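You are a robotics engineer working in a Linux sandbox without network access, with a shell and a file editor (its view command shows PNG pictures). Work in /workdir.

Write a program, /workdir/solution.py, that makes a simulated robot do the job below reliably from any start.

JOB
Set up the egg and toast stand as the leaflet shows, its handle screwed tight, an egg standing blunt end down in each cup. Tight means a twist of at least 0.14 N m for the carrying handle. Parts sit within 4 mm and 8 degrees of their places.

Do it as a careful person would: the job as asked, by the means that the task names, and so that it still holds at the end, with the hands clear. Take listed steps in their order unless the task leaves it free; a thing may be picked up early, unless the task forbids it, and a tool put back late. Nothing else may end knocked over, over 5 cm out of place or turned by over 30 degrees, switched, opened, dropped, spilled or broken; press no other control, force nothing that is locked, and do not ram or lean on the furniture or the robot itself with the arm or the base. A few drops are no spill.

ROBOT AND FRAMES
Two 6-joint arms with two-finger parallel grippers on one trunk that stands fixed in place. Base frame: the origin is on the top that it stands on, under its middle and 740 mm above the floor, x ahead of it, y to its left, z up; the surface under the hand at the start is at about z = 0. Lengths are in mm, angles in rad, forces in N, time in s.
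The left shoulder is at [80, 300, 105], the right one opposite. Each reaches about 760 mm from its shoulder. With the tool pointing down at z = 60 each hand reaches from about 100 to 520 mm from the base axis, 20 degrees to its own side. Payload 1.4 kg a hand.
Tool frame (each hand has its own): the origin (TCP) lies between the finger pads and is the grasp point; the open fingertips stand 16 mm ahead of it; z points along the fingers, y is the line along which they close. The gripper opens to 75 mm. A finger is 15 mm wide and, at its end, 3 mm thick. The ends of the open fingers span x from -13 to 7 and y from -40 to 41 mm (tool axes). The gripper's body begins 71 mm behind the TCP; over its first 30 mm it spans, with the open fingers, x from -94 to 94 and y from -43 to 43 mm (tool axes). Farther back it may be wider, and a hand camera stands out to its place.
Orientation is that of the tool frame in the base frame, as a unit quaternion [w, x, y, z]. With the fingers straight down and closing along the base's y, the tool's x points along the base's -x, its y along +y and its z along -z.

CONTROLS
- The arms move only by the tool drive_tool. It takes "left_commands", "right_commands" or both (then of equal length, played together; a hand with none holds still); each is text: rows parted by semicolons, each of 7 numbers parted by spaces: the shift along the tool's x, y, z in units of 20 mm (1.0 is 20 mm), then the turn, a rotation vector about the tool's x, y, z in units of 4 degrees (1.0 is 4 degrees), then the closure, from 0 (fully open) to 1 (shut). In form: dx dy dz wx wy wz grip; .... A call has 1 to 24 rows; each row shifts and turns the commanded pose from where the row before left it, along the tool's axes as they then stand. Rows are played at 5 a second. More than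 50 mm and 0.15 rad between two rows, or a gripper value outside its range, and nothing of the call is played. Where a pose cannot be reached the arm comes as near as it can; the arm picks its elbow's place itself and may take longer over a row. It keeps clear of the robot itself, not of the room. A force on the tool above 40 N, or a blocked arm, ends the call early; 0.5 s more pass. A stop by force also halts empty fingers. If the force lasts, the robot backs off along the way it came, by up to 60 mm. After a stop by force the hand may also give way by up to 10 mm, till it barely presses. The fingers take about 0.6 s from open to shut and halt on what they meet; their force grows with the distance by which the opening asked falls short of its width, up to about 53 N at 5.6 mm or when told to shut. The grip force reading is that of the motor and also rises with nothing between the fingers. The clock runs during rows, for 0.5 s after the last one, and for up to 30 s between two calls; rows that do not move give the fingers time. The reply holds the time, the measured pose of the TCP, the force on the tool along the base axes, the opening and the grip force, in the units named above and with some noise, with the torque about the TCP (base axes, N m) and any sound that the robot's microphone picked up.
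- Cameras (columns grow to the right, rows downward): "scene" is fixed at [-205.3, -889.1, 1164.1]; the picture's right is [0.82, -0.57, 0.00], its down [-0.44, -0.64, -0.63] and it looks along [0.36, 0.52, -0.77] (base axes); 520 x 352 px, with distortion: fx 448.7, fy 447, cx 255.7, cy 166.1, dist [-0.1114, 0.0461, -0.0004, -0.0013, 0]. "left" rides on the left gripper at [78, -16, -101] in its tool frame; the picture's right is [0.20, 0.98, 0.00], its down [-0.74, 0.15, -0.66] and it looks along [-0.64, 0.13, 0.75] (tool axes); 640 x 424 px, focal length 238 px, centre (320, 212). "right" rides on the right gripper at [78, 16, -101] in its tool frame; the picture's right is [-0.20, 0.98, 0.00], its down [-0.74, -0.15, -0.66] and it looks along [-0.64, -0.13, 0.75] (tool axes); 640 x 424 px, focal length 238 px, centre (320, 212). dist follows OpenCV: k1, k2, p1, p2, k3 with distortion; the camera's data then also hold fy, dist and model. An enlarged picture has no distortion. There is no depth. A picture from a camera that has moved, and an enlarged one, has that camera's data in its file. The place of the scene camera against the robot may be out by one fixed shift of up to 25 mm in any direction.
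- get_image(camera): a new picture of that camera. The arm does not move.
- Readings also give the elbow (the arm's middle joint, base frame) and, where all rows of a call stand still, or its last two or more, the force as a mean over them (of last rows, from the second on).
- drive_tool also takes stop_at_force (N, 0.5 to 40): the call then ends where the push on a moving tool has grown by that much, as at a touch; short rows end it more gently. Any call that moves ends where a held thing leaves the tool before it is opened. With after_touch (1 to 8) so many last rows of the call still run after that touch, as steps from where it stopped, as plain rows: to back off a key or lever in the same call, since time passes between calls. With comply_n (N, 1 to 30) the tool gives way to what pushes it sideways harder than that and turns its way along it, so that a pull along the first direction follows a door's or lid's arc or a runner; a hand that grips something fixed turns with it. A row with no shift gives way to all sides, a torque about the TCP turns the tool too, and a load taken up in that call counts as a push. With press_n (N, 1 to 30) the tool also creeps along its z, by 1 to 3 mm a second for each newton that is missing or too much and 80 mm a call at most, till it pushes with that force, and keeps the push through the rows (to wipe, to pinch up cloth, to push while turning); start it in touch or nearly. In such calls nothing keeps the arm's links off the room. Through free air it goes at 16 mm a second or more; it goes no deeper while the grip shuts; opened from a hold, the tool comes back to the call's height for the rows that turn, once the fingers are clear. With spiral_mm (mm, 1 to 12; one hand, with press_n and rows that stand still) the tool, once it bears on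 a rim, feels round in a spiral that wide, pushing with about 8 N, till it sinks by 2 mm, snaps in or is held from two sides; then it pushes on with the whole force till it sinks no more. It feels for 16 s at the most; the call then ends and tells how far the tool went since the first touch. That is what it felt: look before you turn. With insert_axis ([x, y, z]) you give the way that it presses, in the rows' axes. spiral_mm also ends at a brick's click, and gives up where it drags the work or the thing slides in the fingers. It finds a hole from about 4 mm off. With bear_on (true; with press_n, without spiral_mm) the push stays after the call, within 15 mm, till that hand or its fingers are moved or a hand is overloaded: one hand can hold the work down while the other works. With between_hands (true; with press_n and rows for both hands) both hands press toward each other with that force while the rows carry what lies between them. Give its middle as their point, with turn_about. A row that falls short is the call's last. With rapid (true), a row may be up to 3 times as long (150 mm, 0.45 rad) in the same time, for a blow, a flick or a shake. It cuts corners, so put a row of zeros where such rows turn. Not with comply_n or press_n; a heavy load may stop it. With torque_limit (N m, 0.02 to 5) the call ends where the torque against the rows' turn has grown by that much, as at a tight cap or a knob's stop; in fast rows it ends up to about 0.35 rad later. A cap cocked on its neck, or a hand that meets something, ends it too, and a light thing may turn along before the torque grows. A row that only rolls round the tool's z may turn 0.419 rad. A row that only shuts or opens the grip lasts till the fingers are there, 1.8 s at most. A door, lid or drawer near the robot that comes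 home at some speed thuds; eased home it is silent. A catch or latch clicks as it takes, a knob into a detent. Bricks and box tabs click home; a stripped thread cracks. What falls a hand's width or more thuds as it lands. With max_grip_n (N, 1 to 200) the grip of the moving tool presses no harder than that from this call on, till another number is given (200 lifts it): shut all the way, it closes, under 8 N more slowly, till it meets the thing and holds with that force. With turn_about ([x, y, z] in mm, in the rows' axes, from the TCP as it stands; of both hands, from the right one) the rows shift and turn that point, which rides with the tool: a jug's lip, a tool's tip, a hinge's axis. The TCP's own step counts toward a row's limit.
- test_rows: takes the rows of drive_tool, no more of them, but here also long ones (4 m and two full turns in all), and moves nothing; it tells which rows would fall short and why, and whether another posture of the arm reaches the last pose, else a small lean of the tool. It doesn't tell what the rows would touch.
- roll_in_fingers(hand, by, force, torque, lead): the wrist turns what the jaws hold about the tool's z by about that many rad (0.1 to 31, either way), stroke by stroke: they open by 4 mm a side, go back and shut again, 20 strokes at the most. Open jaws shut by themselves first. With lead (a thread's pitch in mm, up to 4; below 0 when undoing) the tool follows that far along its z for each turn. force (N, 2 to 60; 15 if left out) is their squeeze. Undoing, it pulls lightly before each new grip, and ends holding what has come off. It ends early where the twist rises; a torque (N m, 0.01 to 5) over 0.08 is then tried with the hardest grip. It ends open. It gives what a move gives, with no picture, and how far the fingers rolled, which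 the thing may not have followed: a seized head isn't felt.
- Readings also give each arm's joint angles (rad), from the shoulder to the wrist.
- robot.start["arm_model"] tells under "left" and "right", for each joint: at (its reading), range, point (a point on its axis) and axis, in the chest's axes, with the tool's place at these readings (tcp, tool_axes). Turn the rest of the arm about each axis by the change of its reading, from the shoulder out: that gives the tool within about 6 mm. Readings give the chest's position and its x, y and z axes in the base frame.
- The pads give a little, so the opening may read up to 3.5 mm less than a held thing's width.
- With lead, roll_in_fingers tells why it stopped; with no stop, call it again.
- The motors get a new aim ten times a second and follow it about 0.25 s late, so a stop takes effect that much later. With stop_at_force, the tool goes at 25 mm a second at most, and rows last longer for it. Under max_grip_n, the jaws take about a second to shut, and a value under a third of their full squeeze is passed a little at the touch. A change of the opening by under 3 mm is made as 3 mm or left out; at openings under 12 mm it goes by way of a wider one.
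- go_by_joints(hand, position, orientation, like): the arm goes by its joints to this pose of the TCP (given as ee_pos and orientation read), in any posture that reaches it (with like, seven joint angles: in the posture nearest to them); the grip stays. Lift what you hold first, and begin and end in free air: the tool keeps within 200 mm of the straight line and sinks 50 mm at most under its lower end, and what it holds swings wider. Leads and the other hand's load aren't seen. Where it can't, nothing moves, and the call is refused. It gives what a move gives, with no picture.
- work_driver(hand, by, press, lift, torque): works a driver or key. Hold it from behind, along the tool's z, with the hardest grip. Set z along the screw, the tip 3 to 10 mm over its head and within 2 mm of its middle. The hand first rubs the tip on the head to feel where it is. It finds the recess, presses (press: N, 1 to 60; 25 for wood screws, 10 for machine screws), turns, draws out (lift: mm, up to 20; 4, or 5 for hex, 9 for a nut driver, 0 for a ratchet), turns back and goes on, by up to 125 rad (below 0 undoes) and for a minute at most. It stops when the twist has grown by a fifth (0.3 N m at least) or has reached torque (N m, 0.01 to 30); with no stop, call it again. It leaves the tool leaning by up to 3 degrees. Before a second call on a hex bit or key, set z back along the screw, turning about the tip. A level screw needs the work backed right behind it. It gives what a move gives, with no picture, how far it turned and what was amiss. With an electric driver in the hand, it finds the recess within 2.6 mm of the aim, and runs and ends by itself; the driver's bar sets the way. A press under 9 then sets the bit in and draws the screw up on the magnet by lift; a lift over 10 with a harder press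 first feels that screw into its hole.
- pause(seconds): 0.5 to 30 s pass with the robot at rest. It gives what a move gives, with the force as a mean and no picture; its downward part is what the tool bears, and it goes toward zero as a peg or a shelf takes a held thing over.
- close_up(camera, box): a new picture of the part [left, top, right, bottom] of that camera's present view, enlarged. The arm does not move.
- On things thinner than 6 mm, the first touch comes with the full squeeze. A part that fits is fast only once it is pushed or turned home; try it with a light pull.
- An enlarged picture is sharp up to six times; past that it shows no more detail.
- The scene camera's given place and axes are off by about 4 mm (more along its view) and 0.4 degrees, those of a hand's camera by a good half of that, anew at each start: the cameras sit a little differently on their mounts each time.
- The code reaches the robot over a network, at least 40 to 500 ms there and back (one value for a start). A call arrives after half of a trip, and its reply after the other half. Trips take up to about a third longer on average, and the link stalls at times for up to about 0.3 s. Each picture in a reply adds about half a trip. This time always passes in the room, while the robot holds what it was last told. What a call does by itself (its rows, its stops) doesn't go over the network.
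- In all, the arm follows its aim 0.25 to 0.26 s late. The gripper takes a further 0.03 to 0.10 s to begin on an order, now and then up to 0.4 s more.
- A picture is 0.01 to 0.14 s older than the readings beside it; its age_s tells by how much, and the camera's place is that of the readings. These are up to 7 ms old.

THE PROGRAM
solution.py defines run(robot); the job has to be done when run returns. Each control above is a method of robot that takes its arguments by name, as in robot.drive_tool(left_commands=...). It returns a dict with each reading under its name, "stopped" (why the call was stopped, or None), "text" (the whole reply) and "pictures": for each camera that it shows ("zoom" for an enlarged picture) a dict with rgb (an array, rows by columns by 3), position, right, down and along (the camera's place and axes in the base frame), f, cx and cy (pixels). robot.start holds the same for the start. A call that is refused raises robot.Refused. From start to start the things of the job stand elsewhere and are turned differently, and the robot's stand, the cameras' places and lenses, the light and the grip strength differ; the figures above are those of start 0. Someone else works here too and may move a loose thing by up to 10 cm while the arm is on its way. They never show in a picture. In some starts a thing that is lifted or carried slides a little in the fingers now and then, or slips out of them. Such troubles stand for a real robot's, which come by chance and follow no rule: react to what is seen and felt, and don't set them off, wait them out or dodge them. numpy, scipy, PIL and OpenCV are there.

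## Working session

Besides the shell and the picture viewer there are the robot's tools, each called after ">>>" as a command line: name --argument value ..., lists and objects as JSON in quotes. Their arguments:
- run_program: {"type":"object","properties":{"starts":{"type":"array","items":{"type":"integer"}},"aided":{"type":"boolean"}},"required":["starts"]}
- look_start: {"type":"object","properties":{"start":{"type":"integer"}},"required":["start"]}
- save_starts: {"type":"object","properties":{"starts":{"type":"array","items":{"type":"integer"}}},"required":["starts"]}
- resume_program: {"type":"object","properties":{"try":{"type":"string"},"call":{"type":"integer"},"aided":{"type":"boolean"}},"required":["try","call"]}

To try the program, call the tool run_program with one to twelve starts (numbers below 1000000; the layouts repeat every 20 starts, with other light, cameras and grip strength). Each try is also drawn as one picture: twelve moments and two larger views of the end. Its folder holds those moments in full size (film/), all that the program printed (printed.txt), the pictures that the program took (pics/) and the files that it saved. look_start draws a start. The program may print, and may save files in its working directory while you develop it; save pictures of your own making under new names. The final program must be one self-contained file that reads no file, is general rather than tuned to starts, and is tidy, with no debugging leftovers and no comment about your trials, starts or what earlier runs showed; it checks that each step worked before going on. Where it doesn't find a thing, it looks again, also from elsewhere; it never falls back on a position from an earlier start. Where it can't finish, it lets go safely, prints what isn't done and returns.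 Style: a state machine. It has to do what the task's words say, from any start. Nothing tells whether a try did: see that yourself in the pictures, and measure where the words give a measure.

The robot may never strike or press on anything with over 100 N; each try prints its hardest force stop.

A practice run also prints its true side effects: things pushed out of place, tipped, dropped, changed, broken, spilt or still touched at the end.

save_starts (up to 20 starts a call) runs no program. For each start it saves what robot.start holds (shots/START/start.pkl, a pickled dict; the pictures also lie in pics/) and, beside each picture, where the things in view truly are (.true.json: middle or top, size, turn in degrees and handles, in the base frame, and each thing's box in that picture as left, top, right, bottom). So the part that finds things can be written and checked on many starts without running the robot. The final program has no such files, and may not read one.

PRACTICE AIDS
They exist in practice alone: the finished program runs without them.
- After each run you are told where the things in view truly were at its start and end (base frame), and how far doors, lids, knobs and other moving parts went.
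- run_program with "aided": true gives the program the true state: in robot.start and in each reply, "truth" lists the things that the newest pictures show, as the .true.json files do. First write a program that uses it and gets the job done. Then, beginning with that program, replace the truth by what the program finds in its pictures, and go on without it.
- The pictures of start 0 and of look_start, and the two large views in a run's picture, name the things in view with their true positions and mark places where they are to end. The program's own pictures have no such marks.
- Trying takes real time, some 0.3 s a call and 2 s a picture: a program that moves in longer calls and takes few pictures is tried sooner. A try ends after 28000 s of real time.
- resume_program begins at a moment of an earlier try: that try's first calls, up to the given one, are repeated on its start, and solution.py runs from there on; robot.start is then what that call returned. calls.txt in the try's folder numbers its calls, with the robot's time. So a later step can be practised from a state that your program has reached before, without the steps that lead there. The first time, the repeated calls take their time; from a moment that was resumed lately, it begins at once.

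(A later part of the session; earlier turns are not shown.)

```bash
cd /workdir && ls -la . src exp tools runs && wc -l src/*.py
```

```text
.:
total 112
drwxr-xr-x 11 agent agent  4096 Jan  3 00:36 .
drwxr-xr-x 22 root  root   4096 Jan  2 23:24 ..
drwxr-xr-x  2 agent agent  4096 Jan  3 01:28 __pycache__
drwxr-xr-x  2 agent agent  4096 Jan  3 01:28 exp
drwxr-xr-x  2 agent agent  4096 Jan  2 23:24 pics
drwxr-xr-x 14 agent agent  4096 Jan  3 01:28 runs
drwxr-xr-x 22 agent agent  4096 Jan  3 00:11 shots
-rw-r--r--  1 agent agent 61596 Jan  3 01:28 solution.py
drwxr-xr-x  2 agent agent  4096 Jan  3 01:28 src
drwxr-xr-x  3 agent agent  4096 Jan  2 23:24 start0
drwxr-xr-x  2 agent agent  4096 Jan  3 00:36 tools
drwxr-xr-x  2 agent agent  4096 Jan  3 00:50 v

exp:
total 464
drwxr-xr-x  2 agent agent   4096 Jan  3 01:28 .
drwxr-xr-x 11 agent agent   4096 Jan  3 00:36 ..
-rw-r--r--  1 agent agent 300698 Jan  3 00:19 cal3.pkl
-rw-r--r--  1 agent agent   1050 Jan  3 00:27 cal4.py
-rw-r--r--  1 agent agent  29468 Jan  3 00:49 cal4n.pkl
-rw-r--r--  1 agent agent   4931 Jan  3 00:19 core0.py
-rw-r--r--  1 agent agent   1693 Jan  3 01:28 devhead.py
-rw-r--r--  1 agent agent    462 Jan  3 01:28 devtail.py
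-rw-r--r--  1 agent agent   1945 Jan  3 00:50 dv.py
-rw-r--r--  1 agent agent   1083 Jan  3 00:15 e1.py
-rw-r--r--  1 agent agent   1186 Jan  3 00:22 e2.py
-rw-r--r--  1 agent agent   1527 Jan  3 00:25 e3.py
-rw-r--r--  1 agent agent   1610 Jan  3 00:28 e4.py
-rw-r--r--  1 agent agent   1730 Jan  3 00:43 e5.py
-rw-r--r--  1 agent agent   1536 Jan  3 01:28 e6.py
-rw-r--r--  1 agent agent   9560 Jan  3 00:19 lib0.py
-rw-r--r--  1 agent agent  61134 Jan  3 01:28 sol.py
-rw-r--r--  1 agent agent   4629 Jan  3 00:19 vis0.py

runs:
total 56
drwxr-xr-x 14 agent agent 4096 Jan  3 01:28 .
drwxr-xr-x 11 agent agent 4096 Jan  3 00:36 ..
drwxr-xr-x  4 agent agent 4096 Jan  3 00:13 002_start4
drwxr-xr-x  4 agent agent 4096 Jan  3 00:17 003_start4
drwxr-xr-x  4 agent agent 4096 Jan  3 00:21 004_start4
drwxr-xr-x  4 agent agent 4096 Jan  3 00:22 005_start4
drwxr-xr-x  4 agent agent 4096 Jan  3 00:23 006_start4
drwxr-xr-x  4 agent agent 4096 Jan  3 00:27 007_start4
drwxr-xr-x  4 agent agent 4096 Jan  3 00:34 008_start4
drwxr-xr-x  4 agent agent 4096 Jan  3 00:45 009_start4
drwxr-xr-x  4 agent agent 4096 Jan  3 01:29 010_start13
drwxr-xr-x  4 agent agent 4096 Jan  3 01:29 010_start17
drwxr-xr-x  4 agent agent 4096 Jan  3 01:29 010_start2
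drwxr-xr-x  4 agent agent 4096 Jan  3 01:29 010_start9

src:
total 80
drwxr-xr-x  2 agent agent  4096 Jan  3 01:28 .
drwxr-xr-x 11 agent agent  4096 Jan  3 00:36 ..
-rw-r--r--  1 agent agent  5180 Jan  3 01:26 1_geometry.py
-rw-r--r--  1 agent agent  9705 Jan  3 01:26 2_shapes.py
-rw-r--r--  1 agent agent 13357 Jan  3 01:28 3_vision.py
-rw-r--r--  1 agent agent  4614 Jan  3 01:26 4_calibration.py
-rw-r--r--  1 agent agent 10088 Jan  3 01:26 5_world.py
-rw-r--r--  1 agent agent  6841 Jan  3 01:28 6_motion.py
-rw-r--r--  1 agent agent  8120 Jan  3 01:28 7_eyes.py

tools:
total 20
drwxr-xr-x  2 agent agent 4096 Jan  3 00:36 .
drwxr-xr-x 11 agent agent 4096 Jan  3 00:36 ..
-rwxr-xr-x  1 agent agent  322 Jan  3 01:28 build.sh
-rw-r--r--  1 agent agent 1431 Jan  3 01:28 dry.py
-rw-r--r--  1 agent agent  804 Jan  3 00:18 mont.py
  162 src/1_geometry.py
  196 src/2_shapes.py
  246 src/3_vision.py
   96 src/4_calibration.py
  224 src/5_world.py
  143 src/6_motion.py
  148 src/7_eyes.py
 1215 total
```

```bash
cd /workdir && cat src/1_geometry.py src/2_shapes.py
```

```text
"""Sets up the egg and toast stand in the leaflet's order: handle, hoops, salt pot, cups, eggs, spoons.

Lengths are in mm and angles in rad. Poses are 4x4 matrices in the robot's base frame.
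"""
import copy
import math
from dataclasses import dataclass

import cv2
import numpy as np
from scipy import ndimage
from scipy.spatial import ConvexHull
from scipy.spatial.transform import Rotation

# ---------------------------------------------------------------- poses

DEG = math.pi / 180
X, Y, Z = np.eye(3)


def unit(v):
    return v / np.maximum(np.linalg.norm(v, axis=-1, keepdims=True), 1e-9)


def length(v):
    return np.linalg.norm(v, axis=-1)


def wrap(angle, period=2 * math.pi):
    return (angle + period / 2) % period - period / 2


def shift(p):
    p = np.asarray(p, float)
    T = np.tile(np.eye(4), p.shape[:-1] + (1, 1))
    T[..., :3, 3] = p
    return T


def turn(axis, angle=1.0):
    w = np.asarray(angle, float)[..., None] * axis
    T = np.tile(np.eye(4), w.shape[:-1] + (1, 1))
    T[..., :3, :3] = Rotation.from_rotvec(w.reshape(-1, 3)).as_matrix().reshape(w.shape[:-1] + (3, 3))
    return T


def inverse(T):
    return np.linalg.inv(T)


def apply(T, points):
    """Moves one point or rows of points by one pose or by a stack of poses."""
    points = np.asarray(points, float)
    if points.ndim == 1:
        return T[..., :3, :3] @ points + T[..., :3, 3]
    return points @ np.swapaxes(T[..., :3, :3], -1, -2) + T[..., None, :3, 3]


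def twist(x):
    """The pose of a shift x[:3] and a rotation vector x[3:]."""
    T = turn(x[..., 3:])
    T[..., :3, 3] = x[..., :3]
    return T


def untwist(T):
    return np.concatenate([T[..., :3, 3], Rotation.from_matrix(T[..., :3, :3]).as_rotvec()], -1)


def raised(T, height):
    return shift(np.asarray(height, float)[..., None] * Z) @ T


def turned_about(T, point, axis, angle=1.0):
    return shift(point) @ turn(axis, angle) @ shift(-np.asarray(point, float)) @ T


def standing(x, y, z, yaw=0.0):
    return shift([x, y, z]) @ turn(Z, yaw)


def yaw_of(T):
    return math.atan2(T[1, 0] - T[0, 1], T[0, 0] + T[1, 1])


def tilt_of(T):
    return math.acos(min(1.0, max(-1.0, T[2, 2])))


def bearing(v):
    return math.atan2(v[1], v[0])


def spread(shifts, turns, frame=None):
    """The covariance of a twist, from standard deviations along and about the axes of a frame."""
    cov = np.diag(np.r_[np.broadcast_to(shifts, 3), np.broadcast_to(turns, 3)] ** 2.0)
    if frame is None:
        return cov
    R, p = frame[:3, :3], frame[:3, 3]
    A = np.block([[R, np.cross(p, R.T).T], [np.zeros((3, 3)), R]])
    return A @ cov @ A.T


# ---------------------------------------------------------------- arm kinematics
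# Joints: yaw, shoulder, elbow, wrist pitch, wrist side swing, roll.

SIDE = {"left": 1.0, "right": -1.0}
OTHER = {"left": "right", "right": "left"}
ARM_FOOT = {hand: np.array([60.0, 300 * side, 105.0]) for hand, side in SIDE.items()}
JOINT_MIN = np.array([-2.58, -1.535, 0.42, -1.535, -1.535, -2.059])
JOINT_MAX = np.array([2.58, 2.059, 3.054, 1.535, 1.535, 2.059])
SHOULDER, UPPER_ARM, WRIST = 20.0, 264.0, 74.0
FOREARM = np.array([-60.0, 0, 245.0])
HAND = np.array([44.0, 0, 166.3])
POINT_DOWN = np.diag([-1.0, 1, -1, 1])


def arm_frames(hand, q):
    """The frames of shoulder, elbow, wrist pitch, wrist swing and tool."""
    shoulder = shift(ARM_FOOT[hand]) @ turn(Z, q[..., 0]) @ shift(SHOULDER * X) @ turn(Y, q[..., 1])
    elbow = shoulder @ shift(UPPER_ARM * Z) @ turn(Y, q[..., 2])
    pitch = elbow @ shift(FOREARM) @ turn(Y, q[..., 3])
    swing = pitch @ shift(WRIST * Z) @ turn(X, q[..., 4])
    return shoulder, elbow, pitch, swing, swing @ turn(Z, q[..., 5]) @ shift(HAND)


def forward(hand, q):
    return arm_frames(hand, q)[-1]


def backward(hand, T):
    """The joint angles of one tool pose or many; NaN where the arm is too short."""
    w = apply(T, -HAND) - ARM_FOOT[hand]
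    yaw = np.arctan2(w[..., 1], w[..., 0])
    R = turn(Z, -yaw) @ T
    swing = -np.arcsin(np.clip(R[..., 1, 2], -1, 1))
    slope = np.arctan2(R[..., 0, 2], R[..., 2, 2]) % (2 * math.pi)
    roll = np.arctan2(R[..., 1, 0], R[..., 1, 1])
    r = np.hypot(w[..., 0], w[..., 1]) - SHOULDER - WRIST * np.sin(slope)
    z = w[..., 2] - WRIST * np.cos(slope)
    fore = length(FOREARM)
    c = (r * r + z * z - UPPER_ARM ** 2 - fore ** 2) / (2 * UPPER_ARM * fore)
    bend = np.arccos(np.where(abs(c) <= 1, c, np.nan))
    shoulder = np.arctan2(r, z) - np.arctan2(fore * np.sin(bend), UPPER_ARM + fore * c)
    elbow = bend - math.atan2(FOREARM[0], FOREARM[2])
    return np.stack([yaw, shoulder, elbow, slope - shoulder - elbow, swing, roll], -1)


def joint_room(q):
    """How far the nearest joint is from its end; negative where the pose is out of reach."""
    return np.nan_to_num(np.minimum(q - JOINT_MIN, JOINT_MAX - q).min(-1), nan=-1.0)


def pointing(azimuth, tilt, roll=0.0):
    """The tool pointing down, tilted toward an azimuth; without roll its camera is on the low side."""
    return turn(Z, azimuth) @ turn(Y, -np.asarray(tilt, float)) @ POINT_DOWN @ turn(Z, roll)


def grid(*axes):
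    return [a.ravel() for a in np.meshgrid(*axes, indexing="ij")]


# ---------------------------------------------------------------- shapes
# A part's frame has its origin under its middle and z along its axis; hoops and spoon bowls lie in x-z.


def ring(radius, z, count=48, centre=(0, 0)):
    a = np.arange(count) * 2 * math.pi / count
    return np.stack([centre[0] + radius * np.cos(a), centre[1] + radius * np.sin(a), np.full(count, float(z))], 1)


def lathe(*profile, count=48):
    return np.vstack([ring(radius, z, count) for z, radius in profile])


def balls(points, radius):
    points = np.asarray(points, float).reshape(-1, 3)
    return np.column_stack([points, np.broadcast_to(radius, len(points))])


def box(xs, ys, zs):
    return np.stack(grid(xs, ys, zs), 1).astype(float)


def polygon(points):
    """The indices of the convex outline of flat points, counterclockwise."""
    return cv2.convexHull(points.astype(np.float32), returnPoints=False)[:, 0]


class Shape:
    """Something to look for: convex pieces and sharp lines, with balls that stand for it in collision tests.

    The contrasts tell how the tones change outward over a line and over a piece's outline; zero means anyhow.
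    """

    def __init__(self, pieces, lines=None, bulk=None, contrasts=((0, 0, 0), (0, 0, 0)), spacing=2.5, roughness=0.1):
        self.pieces, self.bulk, self.contrasts, self.spacing = pieces, bulk, np.array(contrasts, float), spacing
        self.lines = lines if lines is not None else (np.zeros((0, 3)), np.zeros((0, 3)))
        self.roughness = spread(roughness, roughness / 150)
        points = np.vstack(self.pieces)
        self.corners = box(*np.stack([points.min(0), points.max(0)], 1))
        self.middle = self.corners.mean(0)
        self.lowest = -np.inf

    def above(self, height):
        """The same shape with all below a height sunk out of sight."""
        shape = copy.copy(self)
        shape.lowest = height
        return shape

    def edges(self, eye):
        """Points on the edges that an eye in the shape's frame sees, lines first, and the edges' directions there."""
        along = unit(self.middle - eye)
        across = unit(np.cross(along, X if abs(along[0]) < 0.8 else Y))
        axes = np.stack([across, np.cross(along, across), along], 1)

        def flat(points):
            seen = (points - eye) @ axes
            return 1000 * seen[:, :2] / seen[:, 2:]

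        outlines = [piece[polygon(flat(piece))] for piece in self.pieces]
        outlines.sort(key=lambda outline: length(outline.mean(0) - eye))
        points, directions = [self.lines[0]], [self.lines[1]]
        for i, outline in enumerate(outlines):
            loop = np.vstack([outline, outline[:1]])
            run = np.r_[0, np.cumsum(length(np.diff(flat(loop), axis=0)))] * length(self.middle - eye) / 1000
            at = np.arange(0.5, run[-1] - 0.5, self.spacing)
            before, here, after = (np.stack([np.interp(at + d, run, c) for c in loop.T], 1) for d in (-0.5, 0, 0.5))
            seen = np.ones(len(at), bool)
            for nearer in outlines[:i]:
                corners = flat(nearer)
                sides, to = np.roll(corners, -1, 0) - corners, flat(here)[:, None] - corners
                seen &= (sides[:, 0] * to[..., 1] - sides[:, 1] * to[..., 0] < -length(sides)).any(1)
            points.append(here[seen])
            directions.append(unit(before - after)[seen])
        return np.vstack(points), np.vstack(directions)


class Wire(Shape):
    """A round wire along a path, with flat ends."""

    def __init__(self, path, radius):
        self.path, self.radius = path, radius
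        self.run = unit(np.gradient(path, axis=0))
        puff = radius * np.vstack([np.eye(3), -np.eye(3)])
        pieces = [(path[i:i + 7, None] + puff).reshape(-1, 3) for i in range(0, len(path) - 1, 6)]
        super().__init__(pieces, bulk=balls(path[1:-1], radius))

    def edges(self, eye):
        path, run = self.path[1:-1], self.run[1:-1]
        side = self.radius * unit(np.cross(run, path - eye))
        points, directions = [path + side, path - side], [run, run]
        for end in self.path[[0, -1]]:
            facing = unit((eye - end) * [1, 1, 0]) * np.sign(eye[2] - end[2])
            outward = apply(turn(Z, np.linspace(-0.7, 0.7, 7)), facing)
            points.append(end + 0.72 * self.radius * outward)
            directions.append(np.cross(Z, outward))
        return np.vstack(points), np.vstack(directions)


def circles(*specs):
    """Lines along level circles, each given as x, y, z, radius."""
    counts = [int(12 + 1.3 * spec[3]) for spec in specs]
    points = [ring(radius, z, n, (x, y)) for (x, y, z, radius), n in zip(specs, counts)]
    return np.vstack(points), np.vstack([np.cross(Z, ring(1, 0, n)) for n in counts])


def slab(half, bottom, top, corner):
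    return np.vstack([ring(corner, z, 16, (half - corner) * quarter) for quarter in QUARTERS for z in (bottom, top)])


def hoop_path():
    leg = np.array([[30.0, 0, z] for z in np.linspace(0, 52.5, 19)[:-1]])
    a = np.linspace(0, math.pi, 33)
    arch = np.stack([30 * np.cos(a), 0 * a, 52.5 + 30 * np.sin(a)], 1)
    return np.vstack([leg, arch, leg[::-1] * [-1, 1, 1]])


def egg_profile():
    a = np.linspace(0, math.pi / 2, 12)
    return [*zip(23 - 23.5 * np.cos(a[2:]), 21 * np.sin(a[2:])), *zip(23 + 31.5 * np.sin(a), 21 * np.cos(a))]


def spoon_bowl():
    a = np.linspace(0, math.pi, 21)
    return lathe(*zip(87 - 18 * np.cos(a), 12 * np.sin(a)), count=32) * [1, 0.2, 1]


# The base's frame lies in the middle of its top, a tray's under its middle. The rack is the tray with sockets.
BASE_TOP, HOLE_DEPTH, STUD_HEIGHT = 24.0, 18.0, 10.0
TRAY_FLOOR, TRAY_RIM, SOCKET_DEPTH = 4.0, 9.0, 14.0
BASE_HALF, TRAY_HALF = np.array([123.0, 76.0]), np.array([154.5, 139.7])
QUARTERS = [(1, 1), (1, -1), (-1, 1), (-1, -1)]
CUP_HOLES = [(93 * a, 40 * b, 0, 15.5) for a, b in QUARTERS]
SPOON_HOLES = [(38 * a, 59 * b, 0, 5) for a, b in QUARTERS]
HOOP_HOLES = [[(x, y, 0, 3) for y in (30, -30)] for x in (-48, -25, 25, 48)]
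SALT_HOLE = (0, -54, 0, 14.5)
RACK_HOOPS = [standing(77.5, y, TRAY_FLOOR) for y in (-42.5, 2.5, 47.5, 92.5)]
RACK_SPOONS = [standing(-95.5, y, TRAY_FLOOR, math.pi / 2) for y in (-92.5, -32.5, 27.5, 87.5)]


def base_shape(holes):
    return Shape([slab(BASE_HALF, -HOLE_DEPTH, 0, 25)], circles(*holes) if holes else None,
                 contrasts=((0.9, 0.4, 0), (0, 0, 0)), spacing=10)


TRAY = Shape([slab(TRAY_HALF, 0, TRAY_RIM, 12)], contrasts=((0, 0, 0), (0.3, 0.9, 0)), spacing=6, roughness=1.0)
HOOP = Wire(hoop_path(), 2.5)
HANDLE = Shape([lathe((0, 11), (12, 11)), lathe((12, 5), (80, 5)), lathe((80, 9), (85, 14), (107, 14), (115, 8.5))],
               circles((0, 0, 12, 11)),
               bulk=np.vstack([balls(lathe((2, 9), (10, 9), (87, 12), (96, 12), (106, 12), (113, 7), count=14), 2),
                               balls(lathe(*[(z, 0) for z in range(16, 84, 6)], count=1), 5.5)]))
SALT = Shape([lathe((0, 13.5), (0.5, 14), (52, 14), (58, 8))],
             bulk=balls(lathe((2, 12), (18, 12), (34, 12), (50, 12), (56, 6), count=12), 2))
CUP = Shape([lathe((0, 14.3), (0.7, 15), (20, 15)), lathe((20, 15), (28, 22.5), (42, 22.5))], circles((0, 0, 42, 19)),
            bulk=np.vstack([balls(lathe((2, 13), count=12), 2), balls(lathe((30, 20.5), (40, 20.5), count=20), 2)]))
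EGG = Shape([lathe(*egg_profile())], bulk=balls([[0, 0, 21.5], [0, 0, 29], [0, 0, 38]], [21.3, 20.5, 16.7]))
SPOON = Shape([lathe((0, 3.8), (0.7, 4.5), (59, 4.5), (60, 3.5), count=24), spoon_bowl()], spacing=1.8,
              bulk=np.vstack([balls(lathe(*[(z, 0) for z in range(4, 70, 6)], count=1), 4.5),
                              balls(ring(1, 0, 16)[:, [0, 2, 1]] * [10, 0, 16] + 87 * Z, 2.2)]))

# The gripper in the tool's frame; a finger's y counts outward from its pad.
FULL_GAP = 75.0
FINGER = [np.array([[x, y, z] for z, back, thick in part for x in (8, back) for y in (0, thick)], float)
          for part in ([(16, -4, 3.5), (0, -18, 7), (-20, -37, 11.5)],
                       [(-20, -37, 11.5), (-40, -63, 18)],
                       [(-40, -63, 18), (-54, -96, 24), (-80, -96, 24)])]
PALM = box((-96, 8), (-44, 44), (-64, -112))
CAMERA_PLACE = {hand: np.array([87, -16 * side, -113]) for hand, side in SIDE.items()}
GRIPPER_BODY = {hand: [PALM, lathe((-90, 31), (-200, 31), count=8) - 44 * X, box((-15, 80), (-18, 18), (-112, -131)),
                       apply(shift(place) @ turn(Y, -0.7), box((-13, 13), (-14, 14), (-13, 13)))]
                for hand, place in CAMERA_PLACE.items()}
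POLE = balls([[0, 0, z] for z in range(20, 500, 60)], 45)


def finger_pieces(gap):
    return [(piece + Y * gap / 2) * [1, side, 1] for piece in FINGER for side in (1, -1)]


def placed(T, bulk):
    """Moves balls by one pose or by a stack of poses."""
    centres = apply(T, bulk[:, :3])
    return np.concatenate([centres, np.broadcast_to(bulk[:, 3:], centres.shape[:-1] + (1,))], -1)


def arm_bulk(hand, q):
    """Balls for an arm's foot and upper arm, for its forearm and wrist, and for its gripper."""
    shoulder, elbow, _, swing, tool = arm_frames(hand, q)
    foot = np.broadcast_to(shift(ARM_FOOT[hand]), tool.shape)
    gripper = balls([[-44, 0, -125], [-20, 0, -80], [-68, 0, -80], [-25, 0, -35], [0, 0, -5], CAMERA_PLACE[hand]],
                    [45, 62, 62, 52, 42, 22])
    return (np.concatenate([placed(foot, balls([[0, 0, -70], [0, 0, 0]], 55)),
                            placed(shoulder, balls(np.linspace(60 * Z, UPPER_ARM * Z, 4), 48))], -2),
            np.concatenate([placed(elbow, balls(np.linspace([-50, 0, 50], FOREARM, 4), 44)),
                            placed(swing, balls([[0, 0, 0], [-60, 0, 0]], 45))], -2),
            placed(tool, gripper))
```

```bash
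cd /workdir && cat src/3_vision.py src/4_calibration.py
```

```text
# ---------------------------------------------------------------- vision

SLANTS = 12
RANDOM = np.random.default_rng(0)


def tones(rgb):
    """Brightness, red against green and green against blue, on a scale that changes little with the light."""
    r, g, b = np.moveaxis(np.log(rgb.astype(np.float32) + 40), -1, 0)
    return np.stack([(r + g + b) / 3, 1.5 * (r - g), 1.2 * (g - b)], -1)


def edge_maps(image):
    """For each slant of an edge, how clearly (0 to 1) each pixel of a picture in tones shows one."""
    smooth = cv2.GaussianBlur(image, (0, 0), 1.0)
    gx, gy = cv2.Sobel(smooth, -1, 1, 0, scale=0.125), cv2.Sobel(smooth, -1, 0, 1, scale=0.125)
    xx, xy, yy = ((a * b).sum(-1) for a, b in ((gx, gx), (gx, gy), (gy, gy)))
    power = xx + yy + 1e-9
    clear = power / (power + 0.018 ** 2)
    cos, sin = (xx - yy) / power, 2 * xy / power
    slants = np.arange(SLANTS) * 2 * math.pi / SLANTS
    return np.stack([clear * np.maximum(cos * math.cos(a) + sin * math.sin(a), 0) ** 3 for a in slants])


def slant_of(normals):
    return np.round(np.arctan2(normals[:, 1], normals[:, 0]) * SLANTS / math.pi).astype(int) % SLANTS


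def widened(maps, radius):
    kernel = np.ones((2 * radius + 1,) * 2, np.uint8)
    return np.stack([cv2.blur(cv2.dilate(m, kernel), (radius | 1,) * 2) for m in maps])


def sample(image, uv):
    return cv2.remap(image, uv[..., 0].astype(np.float32), uv[..., 1].astype(np.float32), cv2.INTER_LINEAR,
                     borderMode=cv2.BORDER_REPLICATE)


def camera_pose(picture):
    T = shift(picture["position"])
    u, _, v = np.linalg.svd(np.array([picture["right"], picture["down"], picture["along"]], float).T)
    T[:3, :3] = u @ v
    return T


class View:
    """A picture with its lens, the pose of its camera and a record of what hides what in it."""

    def __init__(self, camera, picture):
        self.camera, self.rgb = camera, np.asarray(picture["rgb"])
        self.tones = tones(self.rgb)
        self.size = np.array(self.rgb.shape[1::-1])
        self.focal = np.array([picture["f"], picture.get("fy", picture["f"])], float)
        self.centre = np.array([picture["cx"], picture["cy"]]) - 0.5
        self.distortion = picture.get("dist")
        self.reported = self.pose = camera_pose(picture)
        self.q, self.arms, self.gripper, self.maps = None, [], [], {}
        self.hide([])

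    def pixels(self, seen):
        """The pixels of points in the camera's own frame."""
        xy = np.clip(seen[..., :2] / np.maximum(seen[..., 2:], 1.0), -8, 8)
        if self.distortion is not None:
            k1, k2, p1, p2, k3 = self.distortion
            x, y = xy[..., 0], xy[..., 1]
            r = np.minimum(x * x + y * y, 1.2)
            gain = 1 + r * (k1 + r * (k2 + r * k3))
            xy = np.stack([x * gain + 2 * p1 * x * y + p2 * (r + 2 * x * x),
                           y * gain + 2 * p2 * x * y + p1 * (r + 2 * y * y)], -1)
        return xy * self.focal + self.centre

    def project(self, points):
        return self.pixels(apply(inverse(self.pose), points))

    def hide(self, pieces):
        """Notes what the arms and some more convex pieces hide; the camera's own gripper hides all that it covers."""
        self.screen = np.full(self.rgb.shape[:2], np.inf, np.float32)
        to_camera = inverse(self.pose)
        pieces = [apply(to_camera, piece) for piece in pieces + self.arms]
        layers = [(length(piece).min(), piece) for piece in pieces] + [(0.0, piece) for piece in self.gripper]
        for depth, piece in sorted(layers, key=lambda layer: -layer[0]):
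            seen = piece[piece[:, 2] > 8]
            if len(seen) > 2:
                outline = cv2.convexHull(np.round(self.pixels(seen)).astype(np.int32))
                fringe = 3 + int(self.focal[0] * (1.5 / depth if depth else 0.025))
                cv2.fillConvexPoly(self.screen, outline, depth)
                cv2.polylines(self.screen, [outline], True, depth, min(fringe, 60))

    def shows(self, points):
        seen = apply(inverse(self.pose), points)
        uv = np.round(self.pixels(seen)).astype(int)
        inside = (uv >= 4).all(-1) & (uv < self.size - 4).all(-1) & (seen[..., 2] > 20)
        uv = np.clip(uv, 0, self.size - 1)
        return inside & (length(seen) < self.screen[uv[..., 1], uv[..., 0]])

    def edge_maps(self, radius):
        if radius not in self.maps:
            self.maps[radius] = widened(self.edge_maps(0), radius) if radius else edge_maps(self.tones)
        return self.maps[radius]

    def colour(self, points):
        """The median tones at those of the points that the picture shows, or None."""
        points = points[self.shows(points)]
        return np.median(sample(self.tones, self.project(points)[None])[0], 0) if len(points) else None


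class Outline:
    """The visible edges of a shape at a pose in a view, and how they move with a twist of that pose."""

    def __init__(self, shape, pose, view):
        M = inverse(view.pose) @ pose
        points, directions = shape.edges(inverse(M)[:3, 3])
        bare = points[:, 2] >= shape.lowest
        shown = bare & view.shows(apply(pose, points))
        self.view, self.share = view, shown.sum() / max(bare.sum(), 1)
        self.contrasts = shape.contrasts[(np.flatnonzero(shown) >= len(shape.lines[0])).astype(int), None]
        self.points = points = points[shown]
        self.uv = view.pixels(apply(M, points))
        run = unit(view.pixels(apply(M, points + 0.05 * directions[shown])) - self.uv)
        self.normals = np.stack([-run[:, 1], run[:, 0]], 1)
        steps = np.repeat([0.01, 1e-4], 3)
        moved = view.pixels(apply(M @ twist(np.diag(steps)), points))
        self.flow = np.moveaxis((moved - self.uv) / steps[:, None, None], 0, -1)
        self.slope = np.einsum("nij,ni->nj", self.flow, self.normals)

    def scores(self, twists, radius):
        """How well the picture's edges, widened by a radius, agree with the outline after each twist."""
        every = slice(None, None, 1 + len(self.uv) // 120)
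        flow, slants = self.flow[every].astype(np.float32), slant_of(self.normals[every])
        u, v = (np.clip(twists.astype(np.float32) @ flow[:, k].T + (self.uv[every, k] + 0.5).astype(np.float32),
                        0, self.view.size[k] - 1).astype(np.int32) for k in (0, 1))
        return self.view.edge_maps(radius)[slants, v, u].mean(1)

    def crossings(self, reach):
        """For each point the offsets along its normal at which the picture has edges, and how clear these are."""
        steps = np.arange(-reach - 2, reach + 2.1, 0.5)
        line = self.uv[:, None] + steps[:, None] * self.normals[:, None]
        side = (self.normals[:, ::-1] * [1, -1])[:, None]
        left, middle, right = (sample(self.view.tones, line + k * side) for k in (-1, 0, 1))
        change = 2 * ndimage.gaussian_filter1d((left + middle + right) / 3, 1.4, axis=1, order=1, mode="nearest")
        aslant = length(ndimage.gaussian_filter1d(right - left, 2.0, axis=1, mode="nearest")) / 2
        strength = np.where(self.contrasts.any(-1), np.maximum((change * self.contrasts).sum(-1), 0), length(change))
        a, b, c = strength[:, 2:-4], strength[:, 3:-3], strength[:, 4:-2]
        peak = (b > a) & (b >= c) & (b > 1.5 * aslant[:, 3:-3])
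        offsets = steps[3:-3] + 0.25 * np.clip((a - c) / np.minimum(a - 2 * b + c, -1e-9), -1, 1)
        relative = b / np.maximum(b.max(1, keepdims=True), 1e-6)
        return offsets, peak * relative * b * b / (b * b + 0.015 ** 2)


class Fit:
    """A pose found in pictures: its twist from the guess, its covariance, and the share of edges that bear it out."""

    def __init__(self, shape, guess, x, prior, information, supports, counts):
        self.shape, self.pose, self.x = shape, guess @ twist(x), x
        self.cov, self.information = np.linalg.inv(information), information - prior
        self.supports, self.counts = np.array(supports), np.array(counts)
        self.count = int(self.counts.sum())
        self.support = float(self.supports @ self.counts / max(self.count, 1))


def search(shape, views, guess, cov, tries=6000):
    """The twist of a guess, within its covariance, at which the shape's outline roughly meets the pictures' edges."""
    outlines = [o for o in (Outline(shape, guess, view) for view in views) if len(o.uv) >= 12]
    if not outlines:
        return np.zeros(6)
    root = np.linalg.cholesky(cov)
    blurs = [math.sqrt(((o.slope @ root) ** 2).sum(1).mean()) for o in outlines]
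    stiffness = sum((o.slope @ root).T @ (o.slope @ root) / len(o.uv) for o in outlines) / len(outlines)
    weights = np.array([o.share for o in outlines]) / sum(o.share for o in outlines)
    draws = RANDOM.normal(size=(tries, 6)) * RANDOM.uniform(0.3, 1.5, (tries, 1))
    draws[0] = 0
    for level in (1.0, 0.6, 0.35, 0.2, 0.1):
        radii = [int(np.clip(round(level * min(blur / 3, 8)), 1, 8)) for blur in blurs]
        score = sum(w * o.scores(draws @ root.T, r) for w, o, r in zip(weights, outlines, radii))
        best = draws[np.argsort(0.004 * (draws ** 2).sum(1) - score)[:60]]
        step = np.linalg.cholesky(np.linalg.inv(4 * np.eye(6) + stiffness / (0.5 * max(radii)) ** 2))
        draws = np.vstack([best, np.repeat(best, 30, 0) + RANDOM.normal(size=(1800, 6)) @ step.T])
    return root @ best[0]


def refine(shape, views, guess, cov, x=None):
    """Fits a shape to the edges in the views, starting from a twist x of a guess with the given covariance."""
    x = search(shape, views, guess, cov) if x is None else x
    prior = information = np.linalg.inv(cov)
    supports, counts = [0.0] * len(views), [0] * len(views)
    for slack in (3.0, 1.8, 1.1, 0.7):
        outlines = [Outline(shape, guess @ twist(x), view) for view in views]
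        found = [(i, o, *o.crossings(math.ceil(2 * slack))) for i, o in enumerate(outlines) if len(o.uv) >= 8]
        step = np.zeros(6)
        for _ in range(4):
            information, pull = prior.copy(), -prior @ x
            for i, outline, offsets, clarity in found:
                misses = offsets - (outline.slope @ step)[:, None]
                weights = clarity / (1 + (misses / slack) ** 2) ** 2
                pick = np.arange(len(misses)), weights.argmax(1)
                weight = weights[pick] * min(1.0, 80 / len(misses)) / (0.8 * slack) ** 2
                information += outline.slope.T @ (weight[:, None] * outline.slope)
                pull += outline.slope.T @ (weight * offsets[pick])
                supports[i] = ((abs(misses[pick]) < 1.2) & (clarity[pick] > 0.25)).mean()
                counts[i] = len(misses)
            step = np.linalg.solve(information, pull)
        x = x + step
    return Fit(shape, guess, x, prior, information, supports, counts)


def scan(shape, view, attitudes, area, cell=1.5, tile=150.0, keep=6):
    """Slides a shape, in each of the attitudes, over an area (x0, x1, y0, y1) and gives the likeliest poses."""
    eye = view.pose[:3, 3]
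    level = float(np.mean([apply(T, shape.middle)[2] for T in attitudes]))
    rim = int((length(shape.corners - shape.middle).max() + 60) / cell)
    xs, ys = (np.arange(low - rim * cell, high + rim * cell, cell) for low, high in (area[:2], area[2:]))
    ground = np.stack([*np.meshgrid(xs, ys), np.full((len(ys), len(xs)), level)], -1)
    shown = view.shows(ground)
    shrink = view.focal[0] * cell / length(ground[len(ys) // 2, len(xs) // 2] - eye)
    image = cv2.GaussianBlur(view.tones, (0, 0), max(0.3, 0.4 * shrink))
    maps = np.where(shown, widened(edge_maps(sample(image, view.project(ground))), 1), np.float32(0.25))
    span, found = int(tile / cell), []
    for j, i in zip(*grid(np.arange(rim, len(ys) - rim, span), np.arange(rim, len(xs) - rim, span))):
        rows, columns = min(span, len(ys) - rim - j), min(span, len(xs) - rim - i)
        if not shown[j:j + rows, i:i + columns].any():
            continue
        middle = ground[j + rows // 2, i + columns // 2]
        for attitude in attitudes:
            pose = shift((middle - apply(attitude, shape.middle)) * [1, 1, 0]) @ attitude
            points, directions = shape.edges(apply(inverse(pose), eye))
            every = slice(None, None, 1 + len(points) // 150)
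            rays = [apply(pose, p[every]) - eye for p in (points, points + 0.1 * directions)]
            here, ahead = ((eye + r * (level - eye[2]) / np.minimum(r[:, 2:], -1) - middle)[:, :2] for r in rays)
            cells = np.clip(np.round(here / cell).astype(int), -rim, rim)
            score = np.zeros((rows, columns), np.float32)
            for (u, v), slant in zip(cells + [i, j], slant_of((ahead - here)[:, ::-1] * [-1, 1])):
                score += maps[slant, v:v + rows, u:u + columns]
            for _ in range(3):
                v, u = np.unravel_index(score.argmax(), score.shape)
                found.append((score[v, u] / len(cells), shift(ground[j + v, i + u] - middle) @ pose))
                cv2.circle(score, (int(u), int(v)), int(20 / cell), 0, -1)
    chosen = []
    for score, pose in sorted(found, key=lambda item: -item[0]):
        if all(length(apply(pose, shape.middle) - apply(T, shape.middle)) > 15
               or np.trace(T[:3, :3].T @ pose[:3, :3]) < 2 for _, T in chosen):
            chosen.append((score, pose))
            if len(chosen) == keep:
                break
    return chosen


# ---------------------------------------------------------------- calibration

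REST = np.array([0.0, 0.45, 1.3, 1.39, 0.0, 0.0])
ARM_ERRORS = [0.012, 0.02, 0.02, 0.05, 0.035, 0.035] + [3.0] * 3
ARM_PLAY = np.array([0.003, 0.003, 0.003, 0.004, 0.002, 0.002] + [1.0] * 3)
PLAY_RANGE = np.array([0.012, 0.3, 0.3, 0.3, 0.02, 0.02])
MOUNT_ERRORS = [2.5] * 3 + [0.005] * 3
UNKNOWNS = {"left": [*ARM_ERRORS, *ARM_PLAY, *MOUNT_ERRORS], "right": [*ARM_ERRORS, *ARM_PLAY, *MOUNT_ERRORS],
            "scene": [12.0] * 3 + [0.007] * 3, "base": [1.0] * 3, "rack": [1.0] * 3, "tray": [1.0] * 3}
LEVELS = {"base": BASE_TOP, "rack": 0.0, "tray": 0.0}


class Calibration:
    """A Kalman filter for the errors of arms and cameras and for the places of the landmarks: base, rack and tray.

    An arm has lasting errors and passing play, both in its joints and its position, and an error in its camera's mount.
    """

    def __init__(self):
        ends = np.cumsum([len(spreads) for spreads in UNKNOWNS.values()])
        self.slots = {name: np.arange(end - len(UNKNOWNS[name]), end) for name, end in zip(UNKNOWNS, ends)}
        self.state = np.zeros(ends[-1])
        self.cov = np.diag(np.concatenate(list(UNKNOWNS.values())) ** 2)

    def values(self, name, state=None):
        return (self.state if state is None else state)[..., self.slots[name]]

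    def arm_errors(self, hand, state=None):
        x = self.values(hand, state)
        at_rest = (forward(hand, REST + x[..., :6]) - forward(hand, REST))[..., :3, 3]
        return x[..., :6] + x[..., 9:15], x[..., 6:9] + x[..., 15:18] - at_rest

    def tool(self, hand, q, state=None):
        """Where the tool truly is when the joints read q."""
        offsets, position = self.arm_errors(hand, state)
        return shift(position) @ forward(hand, q + offsets)

    def joints(self, hand, T):
        """What the joints read when the tool truly is at T."""
        offsets, position = self.arm_errors(hand)
        return backward(hand, shift(-position) @ T) - offsets

    def camera(self, view, state=None):
        x = self.values(view.camera, state)
        if view.camera == "scene":
            return view.reported @ twist(x)
        mount = inverse(forward(view.camera, view.q)) @ view.reported
        return self.tool(view.camera, view.q, state) @ mount @ twist(x[..., 18:])

    def landmark(self, name, state=None):
        x = self.values(name, state)
        return shift(x * [1, 1, 0] + LEVELS[name] * Z) @ turn(Z, x[..., 2])

    def put(self, name, pose):
        """Begins anew with a landmark, at a pose that is only roughly known."""
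        slots = self.slots[name]
        self.state[slots] = pose[0, 3], pose[1, 3], yaw_of(pose)
        self.cov[slots, :] = self.cov[:, slots] = 0
        self.loosen(name, 60, 0.1)

    def loosen(self, name, distance, angle):
        slots = self.slots[name]
        self.cov[slots, slots] += np.array([distance, distance, angle]) ** 2

    def moved(self, hand, travel):
        """Forgets as much of an arm's play as its joints' travel may have changed."""
        slots, keep = self.slots[hand][9:18], np.ones(len(self.state))
        keep[slots] = np.exp(-np.r_[travel / PLAY_RANGE, [travel.max() / 0.3] * 3])
        self.state *= keep
        self.cov *= np.outer(keep, keep)
        self.cov[slots, slots] += (1 - keep[slots] ** 2) * ARM_PLAY ** 2

    def sighting(self, view, name, state):
        """A landmark's pose in a camera's frame, and its twist for a change of each unknown."""
        states = np.vstack([state, state + 1e-5 * np.eye(len(state))])
        seen = inverse(self.camera(view, states)) @ self.landmark(name, states)
        return seen[0], untwist(inverse(seen[0]) @ seen[1:]).T / 1e-5

    def doubt(self, view, name):
        """The covariance of a landmark's pose as a view should show it."""
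        H = self.sighting(view, name, self.state)[1]
        return H @ self.cov @ H.T + spread(0.1, 0.0005)

    def learn(self, view, name, fit):
        """Takes in the fit of a landmark in one view."""
        measured, state = inverse(view.pose) @ fit.pose, self.state
        for _ in range(3):
            expected, H = self.sighting(view, name, state)
            doubt = H @ self.cov @ H.T + fit.shape.roughness
            gain = self.cov @ H.T @ np.linalg.solve(np.eye(6) + fit.information @ doubt, fit.information)
            state = self.state + gain @ (untwist(inverse(expected) @ measured) + H @ (state - self.state))
        cov = self.cov - gain @ H @ self.cov
        self.state, self.cov = state, (cov + cov.T) / 2
        view.pose = self.camera(view)
```

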